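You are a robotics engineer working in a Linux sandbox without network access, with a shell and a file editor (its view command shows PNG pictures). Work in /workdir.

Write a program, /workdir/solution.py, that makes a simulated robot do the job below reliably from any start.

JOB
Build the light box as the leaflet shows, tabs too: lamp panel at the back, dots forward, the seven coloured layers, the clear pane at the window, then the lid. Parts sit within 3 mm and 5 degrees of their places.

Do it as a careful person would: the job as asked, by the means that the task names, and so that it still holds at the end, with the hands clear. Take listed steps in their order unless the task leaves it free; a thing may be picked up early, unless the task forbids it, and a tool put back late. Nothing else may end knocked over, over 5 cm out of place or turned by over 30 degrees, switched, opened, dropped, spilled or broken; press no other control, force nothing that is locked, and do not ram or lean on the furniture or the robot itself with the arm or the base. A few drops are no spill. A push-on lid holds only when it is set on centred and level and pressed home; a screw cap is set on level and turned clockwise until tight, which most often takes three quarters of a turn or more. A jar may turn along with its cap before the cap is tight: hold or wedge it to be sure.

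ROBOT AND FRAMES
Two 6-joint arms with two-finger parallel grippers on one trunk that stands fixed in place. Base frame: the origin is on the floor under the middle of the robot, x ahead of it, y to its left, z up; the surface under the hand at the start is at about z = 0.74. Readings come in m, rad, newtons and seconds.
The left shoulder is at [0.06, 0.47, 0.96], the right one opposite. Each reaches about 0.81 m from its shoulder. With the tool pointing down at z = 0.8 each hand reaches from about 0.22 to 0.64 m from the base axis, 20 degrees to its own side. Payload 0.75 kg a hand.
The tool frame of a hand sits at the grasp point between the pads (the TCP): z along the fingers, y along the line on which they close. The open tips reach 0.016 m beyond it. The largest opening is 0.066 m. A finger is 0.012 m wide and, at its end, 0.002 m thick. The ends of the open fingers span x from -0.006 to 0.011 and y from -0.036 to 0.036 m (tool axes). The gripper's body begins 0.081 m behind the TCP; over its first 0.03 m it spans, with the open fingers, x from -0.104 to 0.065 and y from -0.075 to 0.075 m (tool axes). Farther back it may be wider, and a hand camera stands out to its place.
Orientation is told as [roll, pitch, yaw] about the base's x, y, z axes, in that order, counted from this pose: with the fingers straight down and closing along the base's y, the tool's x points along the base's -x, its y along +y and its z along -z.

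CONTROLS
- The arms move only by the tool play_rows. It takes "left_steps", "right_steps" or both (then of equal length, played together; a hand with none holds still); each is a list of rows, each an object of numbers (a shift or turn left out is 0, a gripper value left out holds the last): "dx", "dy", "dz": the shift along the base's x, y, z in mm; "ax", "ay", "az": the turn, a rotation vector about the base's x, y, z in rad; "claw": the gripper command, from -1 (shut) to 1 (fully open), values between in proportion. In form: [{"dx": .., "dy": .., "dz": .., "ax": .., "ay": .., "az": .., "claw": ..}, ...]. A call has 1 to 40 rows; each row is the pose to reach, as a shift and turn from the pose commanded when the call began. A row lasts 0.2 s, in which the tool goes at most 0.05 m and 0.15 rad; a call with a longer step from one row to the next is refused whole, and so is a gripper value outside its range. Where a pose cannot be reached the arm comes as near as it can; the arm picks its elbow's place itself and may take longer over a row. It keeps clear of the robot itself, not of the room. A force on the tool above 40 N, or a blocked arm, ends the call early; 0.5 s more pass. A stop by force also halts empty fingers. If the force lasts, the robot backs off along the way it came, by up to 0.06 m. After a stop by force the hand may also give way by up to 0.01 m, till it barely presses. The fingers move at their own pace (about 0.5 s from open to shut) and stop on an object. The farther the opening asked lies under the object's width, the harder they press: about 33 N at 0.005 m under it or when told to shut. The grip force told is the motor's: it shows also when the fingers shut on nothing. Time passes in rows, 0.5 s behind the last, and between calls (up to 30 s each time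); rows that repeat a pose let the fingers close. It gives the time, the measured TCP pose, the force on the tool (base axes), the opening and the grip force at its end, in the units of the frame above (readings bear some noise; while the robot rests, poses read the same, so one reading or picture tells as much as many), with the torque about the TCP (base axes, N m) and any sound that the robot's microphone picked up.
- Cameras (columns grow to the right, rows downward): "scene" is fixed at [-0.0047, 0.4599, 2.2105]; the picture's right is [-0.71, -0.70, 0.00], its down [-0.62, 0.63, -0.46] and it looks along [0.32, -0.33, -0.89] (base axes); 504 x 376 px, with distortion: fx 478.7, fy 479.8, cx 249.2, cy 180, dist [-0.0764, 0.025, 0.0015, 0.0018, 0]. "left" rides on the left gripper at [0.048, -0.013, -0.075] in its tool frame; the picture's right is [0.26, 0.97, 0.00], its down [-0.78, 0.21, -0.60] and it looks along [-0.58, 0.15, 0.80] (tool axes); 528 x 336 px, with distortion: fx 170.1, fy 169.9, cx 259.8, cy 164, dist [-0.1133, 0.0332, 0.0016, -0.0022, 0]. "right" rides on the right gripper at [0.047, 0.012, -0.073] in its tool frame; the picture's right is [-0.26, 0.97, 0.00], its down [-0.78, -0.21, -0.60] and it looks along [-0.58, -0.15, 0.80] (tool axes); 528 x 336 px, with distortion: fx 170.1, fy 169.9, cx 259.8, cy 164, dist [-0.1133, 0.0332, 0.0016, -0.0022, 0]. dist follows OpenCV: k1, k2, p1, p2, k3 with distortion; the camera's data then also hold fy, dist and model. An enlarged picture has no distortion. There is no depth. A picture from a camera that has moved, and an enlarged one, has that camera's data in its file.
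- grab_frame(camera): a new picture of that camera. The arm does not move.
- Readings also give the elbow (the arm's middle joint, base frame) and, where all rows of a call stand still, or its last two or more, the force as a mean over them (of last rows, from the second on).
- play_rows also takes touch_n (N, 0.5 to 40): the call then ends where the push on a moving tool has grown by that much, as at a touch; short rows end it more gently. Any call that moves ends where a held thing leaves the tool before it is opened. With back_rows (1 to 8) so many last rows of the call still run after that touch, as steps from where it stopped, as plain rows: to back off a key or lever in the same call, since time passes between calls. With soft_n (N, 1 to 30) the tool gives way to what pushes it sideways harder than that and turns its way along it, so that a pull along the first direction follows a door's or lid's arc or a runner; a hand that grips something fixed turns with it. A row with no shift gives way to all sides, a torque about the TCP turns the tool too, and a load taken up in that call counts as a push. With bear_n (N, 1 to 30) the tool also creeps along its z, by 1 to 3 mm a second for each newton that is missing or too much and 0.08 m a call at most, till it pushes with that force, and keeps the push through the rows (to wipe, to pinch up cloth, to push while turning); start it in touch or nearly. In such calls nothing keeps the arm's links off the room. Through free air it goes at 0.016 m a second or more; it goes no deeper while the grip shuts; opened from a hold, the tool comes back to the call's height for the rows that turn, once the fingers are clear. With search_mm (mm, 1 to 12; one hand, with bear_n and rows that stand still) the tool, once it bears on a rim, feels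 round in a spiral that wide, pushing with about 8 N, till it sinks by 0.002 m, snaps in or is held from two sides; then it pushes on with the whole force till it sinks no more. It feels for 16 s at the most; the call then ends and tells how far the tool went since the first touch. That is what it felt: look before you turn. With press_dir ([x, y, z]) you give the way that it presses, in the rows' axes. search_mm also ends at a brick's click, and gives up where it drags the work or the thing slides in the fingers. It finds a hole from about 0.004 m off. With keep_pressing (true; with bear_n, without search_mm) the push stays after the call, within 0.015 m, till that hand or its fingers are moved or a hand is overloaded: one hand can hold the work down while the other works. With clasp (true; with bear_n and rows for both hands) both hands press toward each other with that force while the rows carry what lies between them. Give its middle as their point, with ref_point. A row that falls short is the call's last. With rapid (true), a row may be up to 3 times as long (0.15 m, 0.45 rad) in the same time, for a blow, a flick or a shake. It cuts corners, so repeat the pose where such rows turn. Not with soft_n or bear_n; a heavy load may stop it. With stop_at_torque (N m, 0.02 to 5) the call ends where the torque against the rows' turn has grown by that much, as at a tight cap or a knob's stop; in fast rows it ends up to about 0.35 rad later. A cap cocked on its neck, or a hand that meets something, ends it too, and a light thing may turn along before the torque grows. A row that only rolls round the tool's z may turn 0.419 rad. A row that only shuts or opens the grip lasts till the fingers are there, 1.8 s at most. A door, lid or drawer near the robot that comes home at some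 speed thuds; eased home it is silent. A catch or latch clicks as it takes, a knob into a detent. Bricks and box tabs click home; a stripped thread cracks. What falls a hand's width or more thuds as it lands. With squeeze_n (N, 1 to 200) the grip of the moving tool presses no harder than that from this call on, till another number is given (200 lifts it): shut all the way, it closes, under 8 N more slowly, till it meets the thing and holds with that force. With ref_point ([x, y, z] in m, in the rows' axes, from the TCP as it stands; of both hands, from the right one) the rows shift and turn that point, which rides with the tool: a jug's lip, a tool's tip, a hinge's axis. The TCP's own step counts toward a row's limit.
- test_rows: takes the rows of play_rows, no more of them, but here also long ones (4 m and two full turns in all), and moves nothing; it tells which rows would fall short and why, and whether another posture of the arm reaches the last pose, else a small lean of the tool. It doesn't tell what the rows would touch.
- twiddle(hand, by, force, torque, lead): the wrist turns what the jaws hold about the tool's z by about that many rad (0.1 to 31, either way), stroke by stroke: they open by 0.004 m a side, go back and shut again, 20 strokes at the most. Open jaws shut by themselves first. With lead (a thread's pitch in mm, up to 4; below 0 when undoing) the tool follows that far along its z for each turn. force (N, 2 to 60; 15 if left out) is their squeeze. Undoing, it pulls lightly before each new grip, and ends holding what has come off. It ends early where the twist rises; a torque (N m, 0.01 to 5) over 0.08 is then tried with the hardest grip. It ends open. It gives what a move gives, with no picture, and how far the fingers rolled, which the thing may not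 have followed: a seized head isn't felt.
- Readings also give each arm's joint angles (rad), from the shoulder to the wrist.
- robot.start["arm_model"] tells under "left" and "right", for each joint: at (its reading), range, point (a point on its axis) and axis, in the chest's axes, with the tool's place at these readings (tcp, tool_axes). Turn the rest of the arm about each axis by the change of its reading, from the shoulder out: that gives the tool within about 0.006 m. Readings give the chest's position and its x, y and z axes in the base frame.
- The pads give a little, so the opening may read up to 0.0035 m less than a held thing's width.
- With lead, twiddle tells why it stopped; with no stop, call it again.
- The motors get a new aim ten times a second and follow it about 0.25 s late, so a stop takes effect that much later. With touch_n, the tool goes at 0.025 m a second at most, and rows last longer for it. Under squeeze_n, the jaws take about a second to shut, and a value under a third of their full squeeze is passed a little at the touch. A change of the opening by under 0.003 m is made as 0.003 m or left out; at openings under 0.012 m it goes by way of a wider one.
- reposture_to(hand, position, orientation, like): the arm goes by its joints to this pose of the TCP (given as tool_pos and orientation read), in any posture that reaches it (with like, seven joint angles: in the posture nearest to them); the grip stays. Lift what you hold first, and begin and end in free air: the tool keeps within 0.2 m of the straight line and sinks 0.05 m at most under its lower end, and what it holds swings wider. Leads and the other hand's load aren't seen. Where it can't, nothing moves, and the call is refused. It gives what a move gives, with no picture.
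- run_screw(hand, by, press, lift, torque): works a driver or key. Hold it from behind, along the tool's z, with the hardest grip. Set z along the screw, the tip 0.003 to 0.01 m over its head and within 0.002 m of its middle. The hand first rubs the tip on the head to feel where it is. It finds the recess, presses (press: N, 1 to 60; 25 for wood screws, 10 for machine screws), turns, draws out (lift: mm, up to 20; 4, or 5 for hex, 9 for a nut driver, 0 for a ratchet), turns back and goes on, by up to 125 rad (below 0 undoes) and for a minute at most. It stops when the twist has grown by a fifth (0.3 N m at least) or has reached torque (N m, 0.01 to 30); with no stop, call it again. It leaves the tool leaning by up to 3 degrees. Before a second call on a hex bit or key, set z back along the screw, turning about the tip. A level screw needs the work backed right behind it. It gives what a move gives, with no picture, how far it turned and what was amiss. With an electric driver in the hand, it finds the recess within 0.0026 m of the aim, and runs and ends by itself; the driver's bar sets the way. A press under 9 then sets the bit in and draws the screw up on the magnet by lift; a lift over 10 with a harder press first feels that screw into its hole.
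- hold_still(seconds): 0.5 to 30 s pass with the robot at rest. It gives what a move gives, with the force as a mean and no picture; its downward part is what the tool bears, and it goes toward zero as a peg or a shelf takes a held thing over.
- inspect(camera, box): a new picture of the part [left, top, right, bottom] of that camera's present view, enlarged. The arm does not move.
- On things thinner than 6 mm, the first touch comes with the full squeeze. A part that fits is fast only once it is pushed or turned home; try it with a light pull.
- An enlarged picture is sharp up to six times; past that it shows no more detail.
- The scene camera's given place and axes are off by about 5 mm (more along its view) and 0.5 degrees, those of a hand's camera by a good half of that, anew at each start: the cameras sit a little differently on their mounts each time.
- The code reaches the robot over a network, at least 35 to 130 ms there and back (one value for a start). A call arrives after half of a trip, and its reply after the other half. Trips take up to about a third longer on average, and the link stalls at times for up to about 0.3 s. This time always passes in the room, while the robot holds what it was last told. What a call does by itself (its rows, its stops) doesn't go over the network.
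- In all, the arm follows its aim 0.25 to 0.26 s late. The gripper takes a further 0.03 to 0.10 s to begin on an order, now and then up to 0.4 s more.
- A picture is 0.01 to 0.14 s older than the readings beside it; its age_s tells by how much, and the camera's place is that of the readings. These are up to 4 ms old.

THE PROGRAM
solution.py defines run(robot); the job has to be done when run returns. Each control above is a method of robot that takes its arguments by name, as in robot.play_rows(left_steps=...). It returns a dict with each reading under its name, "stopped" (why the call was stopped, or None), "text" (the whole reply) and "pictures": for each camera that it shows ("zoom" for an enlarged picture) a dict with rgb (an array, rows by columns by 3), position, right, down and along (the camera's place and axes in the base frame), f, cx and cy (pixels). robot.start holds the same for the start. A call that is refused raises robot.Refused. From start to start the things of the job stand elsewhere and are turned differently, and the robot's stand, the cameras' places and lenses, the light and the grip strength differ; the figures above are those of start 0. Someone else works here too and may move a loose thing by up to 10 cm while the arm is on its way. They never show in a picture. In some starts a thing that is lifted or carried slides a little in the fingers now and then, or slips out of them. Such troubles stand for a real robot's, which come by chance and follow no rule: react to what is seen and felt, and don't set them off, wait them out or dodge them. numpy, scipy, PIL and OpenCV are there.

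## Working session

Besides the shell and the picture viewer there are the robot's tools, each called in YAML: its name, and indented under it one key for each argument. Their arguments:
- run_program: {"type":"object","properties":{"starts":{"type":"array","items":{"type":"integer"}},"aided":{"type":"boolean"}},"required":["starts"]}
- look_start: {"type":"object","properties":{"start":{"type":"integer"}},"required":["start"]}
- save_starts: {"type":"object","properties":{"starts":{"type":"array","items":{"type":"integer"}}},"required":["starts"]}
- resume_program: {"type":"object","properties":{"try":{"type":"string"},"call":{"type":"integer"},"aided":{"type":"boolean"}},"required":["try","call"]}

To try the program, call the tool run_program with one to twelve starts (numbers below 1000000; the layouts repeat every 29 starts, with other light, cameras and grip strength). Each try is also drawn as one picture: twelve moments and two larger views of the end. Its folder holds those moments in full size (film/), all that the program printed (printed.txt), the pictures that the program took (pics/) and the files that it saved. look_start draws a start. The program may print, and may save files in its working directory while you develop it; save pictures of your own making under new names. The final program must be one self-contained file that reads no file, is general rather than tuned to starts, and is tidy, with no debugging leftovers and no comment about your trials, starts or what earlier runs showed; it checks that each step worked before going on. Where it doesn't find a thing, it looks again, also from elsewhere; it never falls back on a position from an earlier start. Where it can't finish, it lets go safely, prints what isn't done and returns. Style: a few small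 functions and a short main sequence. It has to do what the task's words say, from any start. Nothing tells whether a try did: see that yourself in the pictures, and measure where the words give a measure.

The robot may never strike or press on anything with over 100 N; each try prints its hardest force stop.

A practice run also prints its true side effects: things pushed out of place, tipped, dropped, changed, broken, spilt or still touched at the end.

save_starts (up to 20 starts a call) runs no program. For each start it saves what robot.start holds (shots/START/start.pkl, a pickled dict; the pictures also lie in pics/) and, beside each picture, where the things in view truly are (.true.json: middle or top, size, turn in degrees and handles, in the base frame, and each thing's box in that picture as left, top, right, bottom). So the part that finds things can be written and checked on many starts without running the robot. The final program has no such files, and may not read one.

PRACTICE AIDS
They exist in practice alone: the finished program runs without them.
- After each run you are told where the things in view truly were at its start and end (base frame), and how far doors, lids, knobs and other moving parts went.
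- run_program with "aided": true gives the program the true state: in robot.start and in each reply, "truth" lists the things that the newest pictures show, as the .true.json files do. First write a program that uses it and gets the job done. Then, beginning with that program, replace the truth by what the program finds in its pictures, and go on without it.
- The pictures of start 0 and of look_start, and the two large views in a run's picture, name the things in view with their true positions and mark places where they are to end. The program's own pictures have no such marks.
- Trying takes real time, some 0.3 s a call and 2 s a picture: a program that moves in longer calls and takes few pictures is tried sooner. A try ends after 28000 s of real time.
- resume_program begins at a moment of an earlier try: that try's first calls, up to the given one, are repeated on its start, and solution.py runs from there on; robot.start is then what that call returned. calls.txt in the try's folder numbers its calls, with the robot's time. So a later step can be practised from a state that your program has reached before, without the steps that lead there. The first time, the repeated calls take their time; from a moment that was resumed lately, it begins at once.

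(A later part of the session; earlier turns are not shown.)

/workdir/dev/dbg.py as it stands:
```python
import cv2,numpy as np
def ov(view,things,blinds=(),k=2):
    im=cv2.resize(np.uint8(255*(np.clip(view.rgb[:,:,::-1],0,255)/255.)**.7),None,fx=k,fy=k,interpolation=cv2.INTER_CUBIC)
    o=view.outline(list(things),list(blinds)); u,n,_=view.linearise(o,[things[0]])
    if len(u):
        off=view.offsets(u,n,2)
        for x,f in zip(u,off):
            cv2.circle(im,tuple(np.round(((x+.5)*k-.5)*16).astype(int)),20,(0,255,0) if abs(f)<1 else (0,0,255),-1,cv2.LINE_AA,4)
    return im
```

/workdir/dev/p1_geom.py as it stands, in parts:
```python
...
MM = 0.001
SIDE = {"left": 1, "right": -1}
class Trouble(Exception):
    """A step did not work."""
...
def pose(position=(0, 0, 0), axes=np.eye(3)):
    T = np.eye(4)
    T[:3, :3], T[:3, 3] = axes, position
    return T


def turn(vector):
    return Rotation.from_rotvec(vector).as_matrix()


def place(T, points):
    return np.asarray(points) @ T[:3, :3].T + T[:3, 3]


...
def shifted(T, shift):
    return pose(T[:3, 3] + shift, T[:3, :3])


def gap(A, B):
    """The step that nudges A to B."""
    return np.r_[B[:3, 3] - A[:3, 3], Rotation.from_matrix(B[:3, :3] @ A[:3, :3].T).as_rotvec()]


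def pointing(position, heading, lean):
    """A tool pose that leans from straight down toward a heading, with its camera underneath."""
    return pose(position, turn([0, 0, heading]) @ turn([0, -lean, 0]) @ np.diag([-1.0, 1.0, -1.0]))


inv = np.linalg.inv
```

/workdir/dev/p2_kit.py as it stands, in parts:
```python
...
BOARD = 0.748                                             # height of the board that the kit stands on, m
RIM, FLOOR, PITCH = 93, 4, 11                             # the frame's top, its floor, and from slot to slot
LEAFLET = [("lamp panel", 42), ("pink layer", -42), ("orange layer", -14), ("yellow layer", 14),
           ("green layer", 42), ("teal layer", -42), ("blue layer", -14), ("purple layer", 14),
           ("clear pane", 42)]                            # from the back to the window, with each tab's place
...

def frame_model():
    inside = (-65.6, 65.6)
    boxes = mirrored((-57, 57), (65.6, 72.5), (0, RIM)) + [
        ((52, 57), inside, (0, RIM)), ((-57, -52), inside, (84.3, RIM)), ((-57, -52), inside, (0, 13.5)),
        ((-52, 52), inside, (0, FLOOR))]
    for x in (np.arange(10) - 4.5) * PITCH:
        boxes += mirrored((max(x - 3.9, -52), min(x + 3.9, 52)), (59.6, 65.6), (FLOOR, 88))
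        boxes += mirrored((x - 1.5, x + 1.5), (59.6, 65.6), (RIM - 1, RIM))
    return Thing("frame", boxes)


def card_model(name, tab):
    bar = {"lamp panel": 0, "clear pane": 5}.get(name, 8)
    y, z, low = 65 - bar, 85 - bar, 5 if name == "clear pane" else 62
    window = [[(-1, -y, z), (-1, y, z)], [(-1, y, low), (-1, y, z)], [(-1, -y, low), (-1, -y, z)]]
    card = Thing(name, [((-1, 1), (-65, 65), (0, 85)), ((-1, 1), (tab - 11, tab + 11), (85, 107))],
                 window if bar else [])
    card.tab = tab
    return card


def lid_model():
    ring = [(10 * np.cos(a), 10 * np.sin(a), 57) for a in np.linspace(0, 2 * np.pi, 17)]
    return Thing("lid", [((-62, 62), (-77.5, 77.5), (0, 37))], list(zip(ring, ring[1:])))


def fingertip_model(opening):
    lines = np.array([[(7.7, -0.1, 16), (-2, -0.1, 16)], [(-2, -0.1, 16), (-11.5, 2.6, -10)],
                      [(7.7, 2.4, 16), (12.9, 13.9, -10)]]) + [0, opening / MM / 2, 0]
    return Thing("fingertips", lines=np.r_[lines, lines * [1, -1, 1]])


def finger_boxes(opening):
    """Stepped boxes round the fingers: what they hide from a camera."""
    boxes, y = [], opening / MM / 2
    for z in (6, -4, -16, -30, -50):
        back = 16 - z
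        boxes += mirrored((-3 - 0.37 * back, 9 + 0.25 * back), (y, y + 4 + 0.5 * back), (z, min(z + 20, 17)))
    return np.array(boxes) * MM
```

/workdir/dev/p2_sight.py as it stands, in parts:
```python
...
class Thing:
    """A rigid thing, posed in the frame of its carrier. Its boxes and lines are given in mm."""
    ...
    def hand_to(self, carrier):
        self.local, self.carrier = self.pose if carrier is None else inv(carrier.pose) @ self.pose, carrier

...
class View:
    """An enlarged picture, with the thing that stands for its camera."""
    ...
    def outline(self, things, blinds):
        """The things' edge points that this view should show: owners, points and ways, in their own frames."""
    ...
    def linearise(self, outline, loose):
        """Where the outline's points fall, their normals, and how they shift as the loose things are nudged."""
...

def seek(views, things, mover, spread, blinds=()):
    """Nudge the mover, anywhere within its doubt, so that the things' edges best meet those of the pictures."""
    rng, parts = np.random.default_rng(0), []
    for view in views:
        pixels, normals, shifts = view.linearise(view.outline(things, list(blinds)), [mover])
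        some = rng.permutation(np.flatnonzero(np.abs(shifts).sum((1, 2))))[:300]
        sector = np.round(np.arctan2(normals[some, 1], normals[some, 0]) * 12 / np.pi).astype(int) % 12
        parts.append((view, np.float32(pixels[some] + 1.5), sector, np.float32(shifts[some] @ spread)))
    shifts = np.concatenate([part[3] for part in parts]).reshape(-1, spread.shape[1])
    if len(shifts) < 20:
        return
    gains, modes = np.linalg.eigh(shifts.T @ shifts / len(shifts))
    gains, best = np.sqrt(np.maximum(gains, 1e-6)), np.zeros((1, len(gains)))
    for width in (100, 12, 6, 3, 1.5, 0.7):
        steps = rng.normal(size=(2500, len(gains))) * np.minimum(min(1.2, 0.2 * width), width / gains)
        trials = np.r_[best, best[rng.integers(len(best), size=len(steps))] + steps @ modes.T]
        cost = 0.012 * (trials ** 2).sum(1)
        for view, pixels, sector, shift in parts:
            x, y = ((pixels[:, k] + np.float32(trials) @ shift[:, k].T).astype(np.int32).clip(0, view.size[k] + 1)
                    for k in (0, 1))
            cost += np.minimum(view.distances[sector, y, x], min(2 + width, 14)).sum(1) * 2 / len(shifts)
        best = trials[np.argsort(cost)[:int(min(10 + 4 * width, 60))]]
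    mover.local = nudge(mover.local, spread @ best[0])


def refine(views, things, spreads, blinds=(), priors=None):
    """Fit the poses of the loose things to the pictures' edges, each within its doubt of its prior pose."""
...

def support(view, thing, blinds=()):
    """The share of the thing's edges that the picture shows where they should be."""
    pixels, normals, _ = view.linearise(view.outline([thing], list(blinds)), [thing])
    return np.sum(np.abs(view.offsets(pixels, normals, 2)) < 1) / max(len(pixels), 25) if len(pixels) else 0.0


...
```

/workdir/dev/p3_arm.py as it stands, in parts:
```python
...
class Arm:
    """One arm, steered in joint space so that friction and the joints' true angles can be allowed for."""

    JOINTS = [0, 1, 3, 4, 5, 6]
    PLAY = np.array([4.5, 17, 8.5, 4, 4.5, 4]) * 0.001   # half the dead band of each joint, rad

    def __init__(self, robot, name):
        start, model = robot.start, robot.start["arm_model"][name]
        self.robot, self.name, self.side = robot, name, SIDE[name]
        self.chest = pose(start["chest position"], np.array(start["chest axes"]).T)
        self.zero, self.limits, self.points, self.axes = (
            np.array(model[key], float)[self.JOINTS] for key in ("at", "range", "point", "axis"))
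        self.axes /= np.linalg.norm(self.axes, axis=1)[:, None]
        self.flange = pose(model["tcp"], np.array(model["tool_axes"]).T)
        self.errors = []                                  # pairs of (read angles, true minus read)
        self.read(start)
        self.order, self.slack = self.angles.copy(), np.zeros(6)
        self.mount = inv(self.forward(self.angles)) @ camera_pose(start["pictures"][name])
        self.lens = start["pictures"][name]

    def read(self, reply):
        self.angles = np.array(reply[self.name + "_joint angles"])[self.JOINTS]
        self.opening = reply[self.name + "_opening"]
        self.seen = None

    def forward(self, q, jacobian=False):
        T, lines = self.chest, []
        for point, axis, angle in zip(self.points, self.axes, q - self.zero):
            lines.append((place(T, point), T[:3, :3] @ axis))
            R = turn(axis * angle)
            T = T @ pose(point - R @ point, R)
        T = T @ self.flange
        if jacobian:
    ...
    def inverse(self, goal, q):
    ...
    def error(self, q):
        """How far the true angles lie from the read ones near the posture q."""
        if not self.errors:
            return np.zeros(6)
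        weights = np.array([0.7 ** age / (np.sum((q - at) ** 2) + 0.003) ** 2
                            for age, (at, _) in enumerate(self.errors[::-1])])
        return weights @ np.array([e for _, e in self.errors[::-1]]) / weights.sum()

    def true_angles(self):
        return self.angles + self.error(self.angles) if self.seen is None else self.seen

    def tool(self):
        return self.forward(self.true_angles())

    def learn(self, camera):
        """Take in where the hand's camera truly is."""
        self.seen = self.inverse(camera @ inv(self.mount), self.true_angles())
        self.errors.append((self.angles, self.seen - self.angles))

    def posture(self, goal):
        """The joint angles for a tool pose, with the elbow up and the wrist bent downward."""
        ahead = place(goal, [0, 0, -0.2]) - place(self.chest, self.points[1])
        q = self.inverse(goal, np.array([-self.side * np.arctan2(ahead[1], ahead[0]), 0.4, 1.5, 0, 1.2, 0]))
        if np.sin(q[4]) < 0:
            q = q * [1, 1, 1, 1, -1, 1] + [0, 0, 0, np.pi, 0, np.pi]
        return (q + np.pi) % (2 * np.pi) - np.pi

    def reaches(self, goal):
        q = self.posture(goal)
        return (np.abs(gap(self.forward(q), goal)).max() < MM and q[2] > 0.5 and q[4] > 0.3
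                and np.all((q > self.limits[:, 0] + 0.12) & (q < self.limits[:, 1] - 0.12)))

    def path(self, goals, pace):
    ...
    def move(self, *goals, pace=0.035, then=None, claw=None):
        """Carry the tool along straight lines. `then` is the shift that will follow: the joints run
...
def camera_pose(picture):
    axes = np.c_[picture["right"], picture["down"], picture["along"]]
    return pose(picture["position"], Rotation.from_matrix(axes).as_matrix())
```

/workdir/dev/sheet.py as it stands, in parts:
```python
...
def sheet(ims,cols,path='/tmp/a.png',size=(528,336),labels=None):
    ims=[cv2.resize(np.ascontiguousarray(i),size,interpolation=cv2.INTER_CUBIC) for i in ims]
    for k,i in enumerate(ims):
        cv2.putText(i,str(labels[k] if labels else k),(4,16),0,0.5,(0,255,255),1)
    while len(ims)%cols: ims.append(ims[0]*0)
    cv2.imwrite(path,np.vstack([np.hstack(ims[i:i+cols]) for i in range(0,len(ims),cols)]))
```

```bash
cd /workdir; df -h . | tail -1; python - <<'E'
s=open('dev/p3_arm.py').read()
s=s.replace('''        self.errors = []                                  # pairs of (read angles, true minus read)
        self.read(start)
        self.order, self.slack = self.angles.copy(), np.zeros(6)
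        self.mount = inv(self.forward(self.angles)) @ camera_pose(start["pictures"][name])
        self.lens = start["pictures"][name]

    def read(self, reply):
        self.angles = np.array(reply[self.name + "_joint angles"])[self.JOINTS]
        self.opening = reply[self.name + "_opening"]
        self.seen = None
''','''        self.errors = []                                  # pairs of (read angles, true minus read)
        self.hand = Thing(name + " hand")
        self.read(start)
        self.order, self.slack = self.angles.copy(), np.zeros(6)
        mount = inv(self.hand.pose) @ camera_pose(start["pictures"][name])
        self.camera = Thing(name + " camera", local=mount, carrier=self.hand)

    def read(self, reply):
        self.angles = np.array(reply[self.name + "_joint angles"])[self.JOINTS]
        self.opening = reply[self.name + "_opening"]
        self.hand.local = self.forward(self.angles + self.error(self.angles))
        self.hand.boxes = finger_boxes(self.opening)

    def look(self, box):
        reply = self.robot.inspect(camera=self.name, box=box)
        self.read(reply)
        return View(reply["pictures"]["zoom"], self.camera)
''')
a=s.index('    def true_angles(self):'); b=s.index('    def posture(self')
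s=s[:a]+'''    def true_angles(self):
        return self.inverse(self.hand.pose, self.angles + self.error(self.angles))

    def learn(self):
        """Keep in mind how far from its readings the hand has just been seen to be."""
        self.errors.append((self.angles, self.true_angles() - self.angles))

    def doubt(self):
        """How far off the hand may be; less so near postures in which it has been seen."""
        novelty = min([0.8] + [np.linalg.norm(self.angles - at) for at, _ in self.errors]) + 0.2
        return np.c_[self.forward(self.angles, True)[1] * self.WANDER, doubt(6, 0)[:, :3]] * novelty

'''+s[b:]
s=s.replace('''# half the dead band of each joint, rad
''','''# half the dead band of each joint, rad
    WANDER = np.array([10, 12, 15, 40, 40, 40]) * 0.001  # how far each joint may be from its reading
''')
open('dev/p3_arm.py','w').write(s)
E
cat > dev/p4_survey.py <<'E'


# ---------------------------------------------------------------- finding the kit

HUES = {"red": (1.25, -0.35), "pink": (0.70, 0.21), "orange": (0.73, -1.15), "yellow": (0.29, -1.65),
        "green": (-0.68, -0.99), "teal": (-1.07, -0.13), "blue": (-0.37, 0.51), "purple": (0.37, 0.65),
        "white": (0.07, -0.12), "wood": (0.38, -0.52)}    # log(red / green), log(blue / green)


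def likeness(view, colour):
    """How well each pixel matches a colour, from 0 to 1."""
    logs = np.log(view.rgb + 2)
    hue = np.array(HUES[colour])
    width = np.array([0.12, 0.14]) + 0.25 * np.abs(hue)
    like = np.exp(-0.5 * (((logs[..., [0, 2]] - logs[..., 1:2] - hue) / width) ** 2).sum(2))
    if colour in ("white", "wood"):
        like *= np.clip((view.rgb.max(2) - 85) / 25, 0, 1)
    return np.float32(like)


def spot(view, thing, headings, step=2 * MM):
    """Stand the thing where the picture's colours best match its marks; tells how well they do."""
    corner, cells = np.array([0.30, -0.55, BOARD]), (int(0.5 / step), int(1.1 / step))
    lens = np.array([[view.f, 0, view.centre[0]], [0, view.f, view.centre[1]], [0, 0, 1]]) @ inv(view.camera.pose)[:3]
    likes = {colour: likeness(view, colour) for colour, _, _ in thing.marks}
    best = (-np.inf, None)
    for heading in headings:
        axes, score = turn([0, 0, heading]), 0
        for colour, weight, points in thing.marks:
            for point in points @ axes.T + corner:
                grid = lens @ np.array([[step, 0, 0, 0], [0, step, 0, 0], [*point, 1]]).T
                score = score + weight / len(points) * cv2.warpPerspective(
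                    likes[colour], grid, cells, flags=cv2.INTER_LINEAR | cv2.WARP_INVERSE_MAP)
        j, i = np.unravel_index(score.argmax(), score.shape)
        if score[j, i] > best[0]:
            best = (score[j, i], pose(corner + [i * step, j * step, 0], axes))
    thing.local = best[1]
    return best[0]


class Cell:
    """The robot and what it knows of the kit."""

    def __init__(self, robot):
        self.robot, self.lens = robot, robot.start["pictures"]["scene"]
        self.arms = {side: Arm(robot, name) for name, side in SIDE.items()}
        self.camera = Thing("scene camera", local=camera_pose(self.lens))
        self.frame, self.lid = frame_model(), lid_model()
        self.cards = [card_model(*entry) for entry in LEAFLET]
        self.done = []

    def look(self, middle, reach):
        """A view from the scene camera of the space within reach of a middle."""
        lens = self.lens
        seen = place(inv(self.camera.pose), middle + np.array(list(product((-1, 1), repeat=3))) * reach)
        rays = seen[:, :2] / seen[:, 2:]
        pixels = rays * (1 + lens["dist"][0] * (rays ** 2).sum(1, keepdims=True)) * lens["f"] + [lens["cx"], lens["cy"]]
        box = np.r_[pixels.min(0).clip(0), np.minimum(pixels.max(0), lens["rgb"].shape[1::-1])]
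        return View(self.robot.inspect(camera="scene", box=[int(b) for b in box])["pictures"]["zoom"], self.camera)


def park(arm, attempt=0):
    arm.move(pointing([0.24 - 0.03 * attempt, arm.side * (0.48 + 0.05 * attempt), 1.0], arm.side * 0.5, 0.3))


def calibrate(arm):
    """Find where the camera sits on the hand, from its view of the fingertips."""
    for attempt in range(3):
        park(arm, attempt)
        view, given = arm.look([150, 80, 390, 230]), arm.camera.local
        tips = fingertip_model(arm.opening)
        tips.carrier = arm.hand
        locate([view], [tips], arm.camera, doubt(3.5, 0.01))
        if support(view, tips) > 0.6:
            return
        arm.camera.local = given


def find_frame(cell):
    frame = cell.frame
    spot(cell.look([0.55, 0, BOARD], [0.17, 0.3, 0.03]), frame, np.radians(range(-40, 41, 8)), 4 * MM)
    view = cell.look(place(frame.pose, [0, 0, 0.05]), [0.08, 0.09, 0.05])
    locate([view], [frame], frame, doubt([6, 6, 0], [0, 0, 5]))
    for _ in range(2):
        refine([view], [frame], {frame: doubt([15, 15, 0], [0, 0, 3]), cell.camera: doubt([5, 5, 9], 0.5)},
               priors={cell.camera: camera_pose(cell.lens)})
    if support(view, frame) < 0.5:
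        raise Trouble("the frame is not to be seen")


def find_cards(cell, cards):
    middle = cell.frame.pose[:3, 3]
    views = [cell.look([0.54, middle[1] + side * 0.22, BOARD + 0.07], [0.14, 0.12, 0.04]) for side in cell.arms]
    for card in cards:
        score, card.local = max(((spot(view, card, [0]), card.local) for view in views), key=lambda found: found[0])
        if score < 0.25:
            raise Trouble(f"the {card.name} is not to be seen")
    for card in cards:
        locate(views, [card], card, about([0, 0, 0.085]) @ doubt([3, 3, 0.3], [0.2, 1.5, 1.5]), cards)


def find_lid(cell):
    lid = cell.lid
    spot(cell.look([0.6, 0, BOARD], [0.17, 0.35, 0.03]), lid, np.radians(range(-90, 90, 10)), 4 * MM)
    view = cell.look(place(lid.pose, [0, 0, 0.03]), [0.1, 0.1, 0.03])
    locate([view], [lid], lid, doubt([8, 8, 0], [0, 0, 7]), cell.cards + [cell.frame])
    if support(view, lid, cell.cards + [cell.frame]) < 0.6:
        raise Trouble("the lid is not to be seen")
E
python - <<'E'
s=open('/workdir/dev/p2_kit.py').read()
s=s.replace('''def frame_model():''','''def grid(xs, ys, zs):
    return np.array(list(product(xs, ys, zs))) * MM


def border(x, y, z):
    """Points round a level rectangle."""
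    return np.r_[grid([-x, x], np.linspace(-y, y, 5), [z]), grid(np.linspace(-x, x, 5)[1:-1], [-y, y], [z])]


def frame_model():''')
s=s.replace('''    return Thing("frame", boxes)
''','''    frame = Thing("frame", boxes)
    frame.marks = [("white", 1, border(53, 68, RIM)), ("white", -1, np.r_[border(70, 86, 0), border(66, 82, RIM)])]
    return frame
''')
s=s.replace('''    card.tab = tab
''','''    colour = {"lamp": "red", "clear": "white"}.get(name.split()[0], name.split()[0])
    body = colour if bar else "white"
    card.tab, card.colour = tab, colour
    card.marks = [(colour, 0.5, grid([0], [tab - 7, tab, tab + 7], [92, 103])),
                  (body, 0.5, grid([0], np.linspace(-62, 62, 9), [83])),
                  (colour, -0.4, grid([0], [tab - 17, tab + 17], [98, 104])),
                  (body, -0.4, grid([0], [-70, 70], [78, 84])),
                  (body, -0.3, grid([5], [-tab - 8, -tab + 8], [90]))]
''')
s=s.replace('''    return Thing("lid", [((-62, 62), (-77.5, 77.5), (0, 37))], list(zip(ring, ring[1:])))
''','''    lid = Thing("lid", [((-62, 62), (-77.5, 77.5), (0, 37))], list(zip(ring, ring[1:])))
    lid.marks = [("wood", 1, np.r_[border(56, 72, 37), border(30, 40, 37)]), ("wood", -0.8, border(72, 88, 20))]
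    return lid
''')
open('/workdir/dev/p2_kit.py','w').write(s)
s=open('/workdir/dev/p2_sight.py').read()
s=s.replace('''def seek(views''','''def about(pivot):
    """Put before a doubt, this lets it turn a thing about a pivot, given from the thing's origin."""
    return np.block([[np.eye(3), np.cross(pivot, np.eye(3)).T], [np.zeros((3, 3)), np.eye(3)]])


def seek(views''')
open('/workdir/dev/p2_sight.py','w').write(s)
E
cat > dev/p5_cards.py <<'E'


# ---------------------------------------------------------------- cards

LEAN = 0.87                                               # of the fingers in a card's plane, rad
NARROW, AJAR, SHUT = -0.4, -0.7, -1.0                     # gripper commands
WIDE_BOX, FRONT_BOX = [100, 0, 428, 208], [115, 0, 415, 190]


def up(mm):
    return np.array([0, 0, mm * MM])


def back(tool, mm):
    return shifted(tool, -tool[:3, 2] * mm * MM)


def corner_grip(side):
    """The tool's pose, in a card's frame, with the fingertips on the top corner of that side."""
    return pointing([0, side * 65.3 * MM, 87.5 * MM], -side * np.pi / 2, LEAN)


def slot(cell, card, height=FLOOR):
    """The card's pose over its slot, with its foot at that height."""
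    return cell.frame.pose @ pose(np.array([(4 - cell.cards.index(card)) * PITCH, 0, height]) * MM)


def sight(cell, arm, box, things):
    """Look through the arm's camera and fix the hand's pose against things that stand still."""
    view, blinds = arm.look(box), [arm.hand] + [card for card in cell.cards if card not in things]
    guess, spread = arm.hand.local, arm.doubt()
    for widen in (1, 2.5):
        arm.hand.local = guess
        locate([view], things, arm.hand, spread * widen, blinds)
        if support(view, things, blinds) > 0.5:
            arm.learn()
            return view
    arm.hand.local = guess
    raise Trouble(f"the {arm.name} camera does not show what it should")


def standing(cell):
    return [cell.frame] + [card for card in cell.cards if card.carrier is None]


def watch(cell, arm):
    """Put the arm's camera in front of the frame."""
    arm.move(cell.frame.pose @ pointing([-0.15, arm.side * 0.03, 0.22], -arm.side * 0.1, 0.85), claw=1)
    sight(cell, arm, FRONT_BOX, standing(cell))


def pick(cell, arm, card):
    def grip():
        return shifted(pose(card.pose[:3, 3], card.pose[:3, :3]) @ corner_grip(arm.side), 0)

    def check():
        view = sight(cell, arm, WIDE_BOX, standing(cell))
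        refine([view], [card], {card: about([0, 0, 0.085]) @ doubt([1, 1, 0.3], [0.1, 1, 0.5])}, standing(cell) + [arm.hand])

    above = shifted(back(grip(), 40), [-0.015, 0, 0.04])
    arm.move(shifted(above, up(60)), above, claw=NARROW)
    check()
    arm.move(back(grip(), 27), pace=0.015)
    check()
    arm.move(grip(), pace=0.008)
    check()
    note("grip miss", gap(arm.hand.pose, grip()))
    arm.grip(SHUT)
    card.hand_to(arm.hand)
    card.local = inv(corner_grip(arm.side))
    arm.move(shifted(arm.hand.pose, up(30)), pace=0.008)
    arm.move(shifted(arm.hand.pose, up(105)))


def track(cell, arm, card, slide):
    """Measure where the held card is, with the cameras of both hands."""
    other, still = cell.arms[-arm.side], standing(cell)
    views = [sight(cell, arm, WIDE_BOX, still), sight(cell, other, FRONT_BOX, still)]
    blinds = [arm.hand, other.hand]
    spread = about(-card.local[:3, 3]) @ doubt([slide, 0.7, slide], [0.4 * slide, 0.7 * slide, 0.4 * slide])
    locate(views, [card], card, spread, still + blinds)
    refine(views, still + [card], {card: spread, arm.hand: arm.doubt() / 3, other.hand: other.doubt() / 3}, blinds)
    note("card", card.name, gap(slot(cell, card, 0), card.pose), gap(inv(corner_grip(arm.side)), card.local), [support(v, [card], still + blinds) for v in views])
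    return views


def insert(cell, arm, card):
    def holding(height):
        return slot(cell, card, height) @ inv(card.local)

    arm.move(shifted(arm.hand.pose, holding(135)[:3, 3] * [0, 1, 0] - arm.hand.pose[:3, 3] * [0, 1, 0]), holding(135))
    track(cell, arm, card, 3)
    arm.move(holding(RIM + 22), then=up(-10))
    track(cell, arm, card, 1.5)
    for _ in range(4):
        arm.move(holding(RIM + 5), then=up(-10), pace=0.008)
        track(cell, arm, card, 1)
        miss = gap(card.pose, slot(cell, card, RIM + 5))
        if abs(miss[0]) + 0.065 * abs(miss[5]) < 1.8 * MM and abs(miss[1]) < 1.0 * MM and abs(miss[3]) < 0.012:
            break
    arm.move(shifted(arm.hand.pose, up(-25)), pace=0.004)
    track(cell, arm, card, 1.5)
    arm.move(holding(FLOOR + 22), pace=0.006)
    track(cell, arm, card, 1.5)
    arm.grip(AJAR)
    card.hand_to(None)
    card.local = slot(cell, card)
    arm.move(shifted(back(arm.hand.pose, 30), up(10)), pace=0.01)
    arm.move(shifted(back(arm.hand.pose, 30), up(50)))
    other = cell.arms[-arm.side]
    view = sight(cell, other, FRONT_BOX, [t for t in standing(cell) if t is not card])
    locate([view], [card], card, doubt([0.5, 0.5, 6], [0.5, 0.3, 0.2]), standing(cell) + [other.hand])
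    note("seated", gap(slot(cell, card), card.pose), support(view, [card], standing(cell) + [other.hand]))


def stand_by(cell, arm):
    """Clear of the frame, on the arm's own side."""
    arm.move(cell.frame.pose @ pointing([-0.12, arm.side * 0.24, 0.26], -arm.side * 0.8, 0.7))


def run(robot):
    cell = Cell(robot)
    for arm in cell.arms.values():
        calibrate(arm)
    find_frame(cell)
    find_cards(cell, cell.cards)
    find_lid(cell)
    watcher = None
    for card in cell.cards[:NCARDS]:
        side = 1 if card.pose[1, 3] > cell.frame.pose[1, 3] else -1
        arm, other = cell.arms[side], cell.arms[-side]
        if watcher is not other:
            stand_by(cell, arm)
            stand_by(cell, other)
            watch(cell, other)
            watcher = other
        pick(cell, arm, card)
        insert(cell, arm, card)
E
python - <<'E'
s=open('/workdir/dev/p2_sight.py').read()
s=s.replace('''def support(view, thing, blinds=()):
    """The share of the thing's edges that the picture shows where they should be."""
    pixels, normals, _ = view.linearise(view.outline([thing], list(blinds)), [thing])''','''def support(view, things, blinds=()):
    """The share of the things' edges that the picture shows where they should be."""
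    pixels, normals, _ = view.linearise(view.outline(things, list(blinds)), things[:1])''')
open('/workdir/dev/p2_sight.py','w').write(s)
s=open('/workdir/dev/p4_survey.py').read()
s=s.replace('support(view, tips)','support(view, [tips])').replace('support(view, frame)','support(view, [frame])').replace('support(view, lid,','support(view, [lid],')
open('/workdir/dev/p4_survey.py','w').write(s)
E
cat > dev/wrap.py <<'E'


# ================= dev only
import pickle, time, traceback
np.set_printoptions(precision=1, suppress=True, linewidth=200)
CALLS = []
def note(*a):
    print(f"[{len(CALLS)}]", *[(x * 1000 if isinstance(x, np.ndarray) else np.round(x, 2).tolist() if isinstance(x, list) else round(float(x), 2) if isinstance(x, float) else x) for x in a])
class Logged:
    def __init__(s, robot):
        s.r, s.start, s.Refused = robot, robot.start, robot.Refused
    def __getattr__(s, name):
        def call(**k):
            r = getattr(s.r, name)(**k)
            q = {a: b for a, b in r.items() if a != "pictures"}
            q["pictures"] = {c: {a: b for a, b in p.items() if a != "rgb"} for c, p in (r.get("pictures") or {}).items()}
            CALLS.append((name, k, q))
            if r.get("stopped"): note("STOPPED", r["stopped"])
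            return r
        return call
_run, _locate, _spot = run, locate, spot
HOOK = None
def locate(views, things, mover, spread, blinds=()):
    before = mover.local
    _locate(views, things, mover, spread, blinds)
    if VERBOSE: note("  loc", mover.name, gap(before, mover.local), [support(v, things, blinds) for v in views])
    if HOOK: HOOK(views, things, mover, blinds)
def spot(view, thing, *a):
    s = _spot(view, thing, *a)
    if VERBOSE and s > 0.2: note("  spot", thing.name, float(s), thing.pose[:3, 3])
    return s
def run(robot):
    t0 = time.process_time()
    try:
        _run(Logged(robot))
    except Exception:
        traceback.print_exc(file=__import__("sys").stdout)
    print("cpu", round(time.process_time() - t0), "t", CALLS[-1][2]["t"], "calls", len(CALLS), "pics", sum(c[0] == "inspect" for c in CALLS))
    if not hasattr(robot, "replay"):
        pickle.dump((robot.start, CALLS), open("log.pkl", "wb"))
E
cat > dev/build.sh <<'E'
#!/bin/bash
# usage: build.sh 'python lines to append'
cd /workdir; cat dev/p1_geom.py dev/p2_sight.py dev/p2_kit.py dev/p3_arm.py dev/p4_survey.py dev/p5_cards.py $(ls dev/p6*.py dev/p7*.py 2>/dev/null) > dev/clean.py
(cat dev/clean.py; echo "VERBOSE=True; NCARDS=9"; echo "$1"; cat dev/wrap.py) > solution.py
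E
chmod +x dev/build.sh
cat > dev/replay.py <<'E'
"""replay.py RUN [calls to draw...]: runs /workdir/solution.py on the logged replies"""
import sys,pickle,glob,cv2,os,importlib.util,numpy as np
sys.path.insert(0,'/workdir/dev')
from dbg import ov; from sheet import sheet
class End(BaseException): pass
def load(path):
    sp=importlib.util.spec_from_file_location('S',path); S=importlib.util.module_from_spec(sp); sp.loader.exec_module(S); return S
class Replay:
    replay=True
    class Refused(Exception): pass
    def __init__(s,d,last=1e9):
        s.d=d; s.start,s.calls=pickle.load(open(d+'/log.pkl','rb')); s.i=0; s.last=last
    def __getattr__(s,name):
        def call(**k):
            if s.i>=min(len(s.calls),s.last): raise End
            n,kk,r=s.calls[s.i]; s.i+=1
            if n!=name: print('diverged at',s.i,n,name); raise End
            r=dict(r); r['pictures']={c:dict(p,rgb=cv2.imread(f'{s.d}/pics/{s.i+1:03d}_{c}.png')[:,:,::-1]) for c,p in r['pictures'].items()}
            return r
        return call
if __name__=='__main__':
    d=glob.glob(f'/workdir/runs/{sys.argv[1]}*')[0]; want=[int(a) for a in sys.argv[2:]]
    S=load(d+'/solution.py' if os.environ.get('OLD') else '/workdir/solution.py'); ims={}; R=Replay(d,max(want) if want else 1e9)
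    if want and not os.environ.get('V'): S.note=lambda *a:None; S.VERBOSE=False
    def hook(views,things,mover,blinds):
        for j,v in enumerate(views):
            if not hasattr(v,'n'): v.n=len(S.CALLS)-(len(views)-1-j)
            if v.n in want:
                v.all=getattr(v,'all',[])+[t for t in things if t not in getattr(v,'all',[])]
                ims[v.n]=ov(v,v.all,blinds)
    S.HOOK=hook
    try: S.run(R)
    except End: pass
    if ims: sheet(list(ims.values()),2 if len(ims)<5 else 3,size=(800,508) if len(ims)<5 else (640,406),labels=list(ims))
E
dev/build.sh 'NCARDS=2'; cat > dev/mock.py <<'E'
import pickle,json,numpy as np,sys
sys.path.insert(0,'/workdir')
import solution as S
st=pickle.load(open('/workdir/shots/0/start.pkl','rb'))
class R: start=st
arms={s:S.Arm(R,n) for n,s in S.SIDE.items()}
E
python - <<'E'
exec(open('/workdir/dev/mock.py').read())
from solution import *
np.set_printoptions(precision=2)
for fy in (0.03,-0.07):
  F=pose([.495,fy,BOARD])
  for s,a in arms.items():
    g=corner_grip(s)
    P={'park':pointing([0.24,s*.48,1],s*.5,.3),'standby':F@pointing([-0.12,s*0.24,0.26],-s*0.8,0.7),'watch':F@pointing([-0.15,s*0.03,0.22],-s*0.1,0.85),
     'rack':F@pose([.117 if s>0 else .042,s*.205,0])@g,'rackup':F@pose([.117 if s>0 else .042,s*.205,.135])@g,'mid':F@pose([.117 if s>0 else .042,0,.135])@g,'over':F@pose([.044,0,.135])@g,'in':F@pose([.044,0,.026])@g}
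    for k,T in P.items(): print(fy,s,k,a.reaches(T),a.posture(T))
E
```

```text
/dev/vda        252G  1.6G   80G   2% /
0.03 1 park True [ 0.14 -0.78  2.43 -0.19  1.25  0.68]
0.03 1 standby True [ 0.45 -0.3   2.22  0.41  0.59 -0.63]
0.03 1 watch True [ 1.24  0.3   1.71 -0.97  0.97  1.66]
0.03 1 rack True [ 0.03  0.95  1.04  0.92  1.28 -1.88]
0.03 1 rackup True [ 0.03  0.78  0.89  0.87  1.48 -1.63]
0.03 1 mid False [ 0.38  1.15  0.18  0.79  1.44 -1.14]
0.03 1 over True [ 0.43  0.67  1.09  0.88  1.12 -1.44]
0.03 1 in True [ 0.43  0.81  1.21  1.01  0.96 -1.69]
0.03 -1 park True [ 0.14 -0.78  2.43 -0.19  1.26  0.68]
0.03 -1 standby True [ 0.64 -0.2   2.12  0.2   0.53 -0.3 ]
0.03 -1 watch True [ 1.28  0.48  1.42 -0.92  1.06  1.58]
0.03 -1 rack True [ 0.16  0.72  1.49  1.04  1.06 -2.02]
0.03 -1 rackup True [ 0.16  0.51  1.38  0.92  1.25 -1.72]
0.03 -1 mid True [ 0.53  0.79  0.88  0.83  1.1  -1.28]
0.03 -1 over True [ 0.53  0.8   0.86  0.82  1.11 -1.28]
0.03 -1 in True [ 0.53  0.92  1.01  0.95  0.94 -1.52]
-0.07 1 park True [ 0.14 -0.78  2.43 -0.19  1.25  0.68]
-0.07 1 standby True [ 0.74 -0.11  2.04  0.07  0.52 -0.11]
-0.07 1 watch True [ 1.3   0.62  1.19 -0.88  1.14  1.51]
-0.07 1 rack True [ 0.21  1.    0.94  0.94  1.18 -1.73]
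-0.07 1 rackup True [ 0.21  0.85  0.77  0.86  1.38 -1.47]
-0.07 1 mid False [ 0.53  1.29 -0.06  0.68  1.42 -0.94]
-0.07 1 over True [ 0.59  0.94  0.59  0.76  1.16 -1.13]
-0.07 1 in True [ 0.59  1.02  0.8   0.89  0.96 -1.38]
-0.07 -1 park True [ 0.14 -0.78  2.43 -0.19  1.26  0.68]
-0.07 -1 standby True [ 0.29 -0.35  2.27  0.53  0.66 -0.84]
-0.07 -1 watch True [ 1.21  0.19  1.87 -1.01  0.91  1.69]
-0.07 -1 rack True [-0.05  0.71  1.52  0.96  1.19 -2.13]
-0.07 -1 rackup True [-0.05  0.49  1.41  0.89  1.39 -1.86]
-0.07 -1 mid True [ 0.36  0.6   1.21  0.91  1.13 -1.53]
-0.07 -1 over True [ 0.36  0.61  1.2   0.9   1.14 -1.53]
-0.07 -1 in True [ 0.36  0.76  1.32  1.03  0.99 -1.78]
```

```bash
cd /workdir; python - <<'E'
s=open('dev/p5_cards.py').read()
s=s.replace('''    arm.move(shifted(arm.hand.pose, holding(135)[:3, 3] * [0, 1, 0] - arm.hand.pose[:3, 3] * [0, 1, 0]), holding(135))
''','''    arm.move(holding(132))
''')
s=s.replace("arm.move(shifted(arm.hand.pose, up(105)))","arm.move(shifted(arm.hand.pose, up(108)))")
a=s.index('def stand_by'); b=s.index('def run(')
s=s[:a]+s[b:]
s=s.replace('''        if watcher is not other:
            stand_by(cell, arm)
            stand_by(cell, other)
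            watch(cell, other)
            watcher = other
        pick(cell, arm, card)
''','''        pick(cell, arm, card)
        if watcher is not other:
            watch(cell, other)
            watcher = other
''')
open('dev/p5_cards.py','w').write(s)
s=open('dev/p3_arm.py').read()
s=s.replace("q[2] > 0.5","q[2] > 0.35")
open('dev/p3_arm.py','w').write(s)
E
dev/build.sh 'NCARDS=2'; python -c "import solution"
```

```text
(no output)
```

run_program:
  starts: [0]
  aided: true

```text
start 0: the program crashed; ended at 3 s after 2 calls; force stops 0; side effects: none; picture: runs/009_start0/film.png
truly, at the start (base frame, m): clear pane middle [0.432, -0.175, 0.801], turned -90.0 degrees; purple landscape layer middle [0.492, 0.235, 0.801], turned -90.0 degrees; blue landscape layer middle [0.465, -0.175, 0.801], turned -90.0 degrees; teal landscape layer middle [0.452, 0.235, 0.801], turned -90.0 degrees; green landscape layer middle [0.502, -0.175, 0.801], turned -90.0 degrees; yellow landscape layer middle [0.572, 0.235, 0.801], turned -90.0 degrees; orange landscape layer middle [0.532, 0.235, 0.801], turned -90.0 degrees; pink landscape layer middle [0.537, -0.175, 0.801], turned -90.0 degrees; white lamp panel middle [0.612, 0.235, 0.801], turned -90.0 degrees; wooden light box lid middle [0.66, -0.15, 0.776], turned 75.0 degrees; white light box frame middle [0.495, 0.03, 0.794], turned -90.0 degrees; slate project board middle [0.565, 0.03, 0.755], turned -90.0 degrees; teal box right lid wing middle [0.5, 1.006, 0.741], turned to 0.0 degrees (shut 90.0, open 0.0); teal box lid flap middle [0.6, 0.914, 0.741], turned to 0.0 degrees (shut 90.0, open 0.0)
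truly, at the end (base frame, m): clear pane middle [0.432, -0.175, 0.801], turned -90.0 degrees; purple landscape layer middle [0.492, 0.235, 0.801], turned -90.0 degrees; blue landscape layer middle [0.465, -0.175, 0.801], turned -90.0 degrees; teal landscape layer middle [0.452, 0.235, 0.801], turned -90.0 degrees; green landscape layer middle [0.502, -0.175, 0.801], turned -90.0 degrees; yellow landscape layer middle [0.572, 0.235, 0.801], turned -90.0 degrees; orange landscape layer middle [0.532, 0.235, 0.801], turned -90.0 degrees; pink landscape layer middle [0.537, -0.175, 0.801], turned -90.0 degrees; white lamp panel middle [0.612, 0.235, 0.801], turned -90.0 degrees; wooden light box lid middle [0.66, -0.15, 0.776], turned 75.0 degrees; white light box frame middle [0.495, 0.03, 0.794], turned -90.0 degrees; slate project board middle [0.565, 0.03, 0.755], turned -90.0 degrees
truly, parts that move: teal box right lid wing turns from 90 (shut) to 0 (open) degrees: 0 at the start, 0 to 0 on the way, 0 at the end; teal box lid flap turns from 90 (shut) to 0 (open) degrees: 0 at the start, 0 to 0 on the way, 0 at the end
Traceback (most recent call last):
  File "solution.py", line 753, in run
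    _run(Logged(robot))
    ~~~~^^^^^^^^^^^^^^^
  File "solution.py", line 704, in run
    calibrate(arm)
    ~~~~~~~~~^^^^^
  File "solution.py", line 547, in calibrate
    view, given = arm.look([150, 80, 390, 230]), arm.camera.local
                  ~~~~~~~~^^^^^^^^^^^^^^^^^^^^^
  File "solution.py", line 363, in look
    self.read(reply)
    ~~~~~~~~~^^^^^^^
  File "solution.py", line 356, in read
    self.angles = np.array(reply[self.name + "_joint angles"])[self.JOINTS]
                           ~~~~~^^^^^^^^^^^^^^^^^^^^^^^^^^^^^
KeyError: 'left_joint angles'
Traceback (most recent call last):
  File "solution.py", line 756, in run
    print("cpu", round(time.process_time() - t0), "t", CALLS[-1][2]["t"], "calls", len(CALLS), "pics", sum(c[0] == "inspect" for c in CALLS))
                                                       ~~~~~~~~~~~~^^^^^
KeyError: 't'
```

```bash
cd /workdir; python - <<'E'
s=open('dev/p3_arm.py').read()
s=s.replace('''        reply = self.robot.inspect(camera=self.name, box=box)
        self.read(reply)
        return View(reply["pictures"]["zoom"], self.camera)''','''        return View(self.robot.inspect(camera=self.name, box=box)["pictures"]["zoom"], self.camera)''')
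open('dev/p3_arm.py','w').write(s)
s=open('dev/wrap.py').read()
s=s.replace('CALLS[-1][2]["t"]','max(c[2].get("t", 0) for c in CALLS)')
open('dev/wrap.py','w').write(s)
E
dev/build.sh 'NCARDS=2'; python - <<'E'
import pickle,sys; sys.path.insert(0,'/workdir')
from solution import *
for n in (0,6):
    st,L=pickle.load(open(f'/workdir/runs/008_start{n}/log.pkl','rb'))
    class R: start=st
    A={h:Arm(R,h) for h in SIDE}
    for e in L:
        if e['cam']!='scene': a=A[e['cam']]; print(e['tag'],gap(a.forward(e['q'])@a.camera.local,camera_pose(e['pic']))*1000)
E
```

```text
fingers [-0.   0.   0.2  1.2  0.6  0.5]
obs [-0.7  0.1 -0.3 -1.1  1.2  1.3]
rack [ 1.  -0.2 -0.8 -0.1  1.3  1.1]
fingers [-0.3  0.2  0.9 -0.9 -1.7  1. ]
fingers [-0.2 -0.4  0.2  2.2  0.1 -0.7]
obs [ 0.1 -0.4  0.3  2.4 -1.6  0.6]
rack [-0.  -1.5  0.   0.2  1.3  1.2]
fingers [-0.3 -0.1  0.2  2.1 -0.9 -0.8]
fingers [-0.5  0.4 -0.1 -0.4  1.2 -0.9]
obs [-1.1 -0.5  0.6 -1.3 -0.7 -2.5]
rack [-0.9  0.7  0.  -0.3  1.3 -2.1]
fingers [-0.2  0.   0.  -0.1  1.  -1.5]
fingers [-0.6  0.7  0.1 -0.3  0.3  2.2]
obs [-0.5  0.2  0.6 -0.4 -0.2 -1.2]
rack [-1.  -0.3  0.3 -1.2 -3.5 -0.3]
fingers [-0.5 -0.4 -0.2 -2.4  2.  -0.7]
```

run_program:
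  starts: [0]
  aided: true

```text
start 0: the program ran to its end; ended at 19 s after 14 calls; force stops 0; side effects: none; picture: runs/010_start0/film.png
truly, at the start (base frame, m): clear pane middle [0.432, -0.175, 0.801], turned -90.0 degrees; purple landscape layer middle [0.492, 0.235, 0.801], turned -90.0 degrees; blue landscape layer middle [0.465, -0.175, 0.801], turned -90.0 degrees; teal landscape layer middle [0.452, 0.235, 0.801], turned -90.0 degrees; green landscape layer middle [0.502, -0.175, 0.801], turned -90.0 degrees; yellow landscape layer middle [0.572, 0.235, 0.801], turned -90.0 degrees; orange landscape layer middle [0.532, 0.235, 0.801], turned -90.0 degrees; pink landscape layer middle [0.537, -0.175, 0.801], turned -90.0 degrees; white lamp panel middle [0.612, 0.235, 0.801], turned -90.0 degrees; wooden light box lid middle [0.66, -0.15, 0.776], turned 75.0 degrees; white light box frame middle [0.495, 0.03, 0.794], turned -90.0 degrees; slate project board middle [0.565, 0.03, 0.755], turned -90.0 degrees; teal box right lid wing middle [0.5, 1.006, 0.741], turned to 0.0 degrees (shut 90.0, open 0.0); teal box lid flap middle [0.6, 0.914, 0.741], turned to 0.0 degrees (shut 90.0, open 0.0)
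truly, at the end (base frame, m): clear pane middle [0.432, -0.175, 0.801], turned -90.0 degrees; purple landscape layer middle [0.492, 0.235, 0.801], turned -90.0 degrees; blue landscape layer middle [0.465, -0.175, 0.801], turned -90.0 degrees; teal landscape layer middle [0.452, 0.235, 0.801], turned -90.0 degrees; green landscape layer middle [0.502, -0.175, 0.801], turned -90.0 degrees; yellow landscape layer middle [0.572, 0.235, 0.801], turned -90.0 degrees; orange landscape layer middle [0.532, 0.235, 0.801], turned -90.0 degrees; pink landscape layer middle [0.537, -0.175, 0.801], turned -90.0 degrees; white lamp panel middle [0.612, 0.235, 0.801], turned -90.0 degrees; wooden light box lid middle [0.66, -0.15, 0.776], turned 75.0 degrees; slate project board middle [0.565, 0.03, 0.755], turned -90.0 degrees; white light box frame middle [0.495, 0.03, 0.794], turned -90.0 degrees; light box leaflet middle [0.869, 0.044, 0.873], turned -86.0 degrees
truly, parts that move: teal box right lid wing turns from 90 (shut) to 0 (open) degrees: 0 at the start, 0 to 0 on the way, 0 at the end; teal box lid flap turns from 90 (shut) to 0 (open) degrees: 0 at the start, 0 to 0 on the way, 0 at the end
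[2]   loc left camera [-4.   3.3  3.4 -0.  -0.   0. ] [1.0]
[4]   loc right camera [ 7.   1.5 -7.8  0.  -0.  -0. ] [1.0]
[5]   spot frame 0.61 [504.  34. 748.]
[6]   loc frame [-2.2 -4.2 -0.   0.  -0.   9.2] [0.71]
[8]   spot lamp panel 0.94 [614. 236. 748.]
[8]   spot lamp panel 0.46 [ 438. -174.  748.]
[8]   spot pink layer 0.21 [504. 288. 748.]
[8]   spot pink layer 0.92 [ 542. -172.  748.]
[8]   spot orange layer 0.71 [534. 236. 748.]
[8]   spot yellow layer 0.88 [574. 236. 748.]
[8]   spot yellow layer 0.22 [ 646. -144.  748.]
[8]   spot green layer 0.94 [ 508. -176.  748.]
[8]   spot teal layer 0.87 [456. 234. 748.]
[8]   spot blue layer 0.92 [ 470. -174.  748.]
[8]   spot purple layer 0.92 [496. 236. 748.]
[8]   spot clear pane 0.7 [754. 212. 748.]
[8]   spot clear pane 0.95 [ 438. -174.  748.]
[8]   loc lamp panel [-0.  -0.4  0.   0.  25.   4.1] [0.99, 0.0]
[8]   loc pink layer [ 0.1 -3.3  0.  -0.4 19.8  7.9] [0.0, 0.85]
[8]   loc orange layer [  4.4  -1.4   0.   -0.9 -26.7   5.1] [0.8, 0.0]
[8]   loc yellow layer [-2.2 -0.6  0.  -0.  51.5  6.1] [0.98, 0.0]
[8]   loc green layer [-5.4  1.4  0.   0.5 75.8  4.3] [0.0, 0.75]
[8]   loc teal layer [-6.1  0.5  0.   0.4 74.6  2.6] [0.88, 0.0]
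[8]   loc blue layer [-1.6 -0.2  0.   0.4 31.   4.6] [0.0, 0.77]
[8]   loc purple layer [-2.6 -1.5  0.  -0.1 36.2  5.6] [0.89, 0.0]
[8]   loc clear pane [-0.3 -1.4  0.   0.3 14.1 11.6] [0.0, 0.59]
[9]   spot lid 0.8 [ 668. -150.  748.]
[10]   loc lid [ -2.6   1.2  -0.    0.    0.  -72.8] [0.97]
[12]   loc left hand [  7.4   5.3   3.6  -3.4 -70.7  17.1] [0.59]
[14]   loc left hand [-1.6 -0.2  0.7  3.   0.4  2.1] [0.48]
[14]   loc left hand [-1.8 -0.5  0.6 10.4 -1.5  5.3] [0.46]
Traceback (most recent call last):
  File "solution.py", line 751, in run
    _run(Logged(robot))
    ~~~~^^^^^^^^^^^^^^^
  File "solution.py", line 710, in run
    pick(cell, arm, card)
    ~~~~^^^^^^^^^^^^^^^^^
  File "solution.py", line 647, in pick
    check()
    ~~~~~^^
  File "solution.py", line 640, in check
    view = sight(cell, arm, WIDE_BOX, standing(cell))
  File "solution.py", line 622, in sight
    raise Trouble(f"the {arm.name} camera does not show what it should")
<run_path>.Trouble: the left camera does not show what it should
cpu 7 t 18.6 calls 14 pics 10
```

```bash
cd /workdir; python dev/replay.py 010 2 4 12 14
```

```text
Traceback (most recent call last):
  File "/workdir/dev/replay.py", line 23, in <module>
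    S=load(d+'/solution.py' if os.environ.get('OLD') else '/workdir/solution.py'); ims={}; R=Replay(d,max(want) if want else 1e9)
                                                                                             ~~~~~~^^^^^^^^^^^^^^^^^^^^^^^^^^^^^^
  File "/workdir/dev/replay.py", line 12, in __init__
    s.d=d; s.start,s.calls=pickle.load(open(d+'/log.pkl','rb')); s.i=0; s.last=last
                                       ~~~~^^^^^^^^^^^^^^^^^^^
FileNotFoundError: [Errno 2] No such file or directory: '/workdir/runs/010_start0/log.pkl'
```

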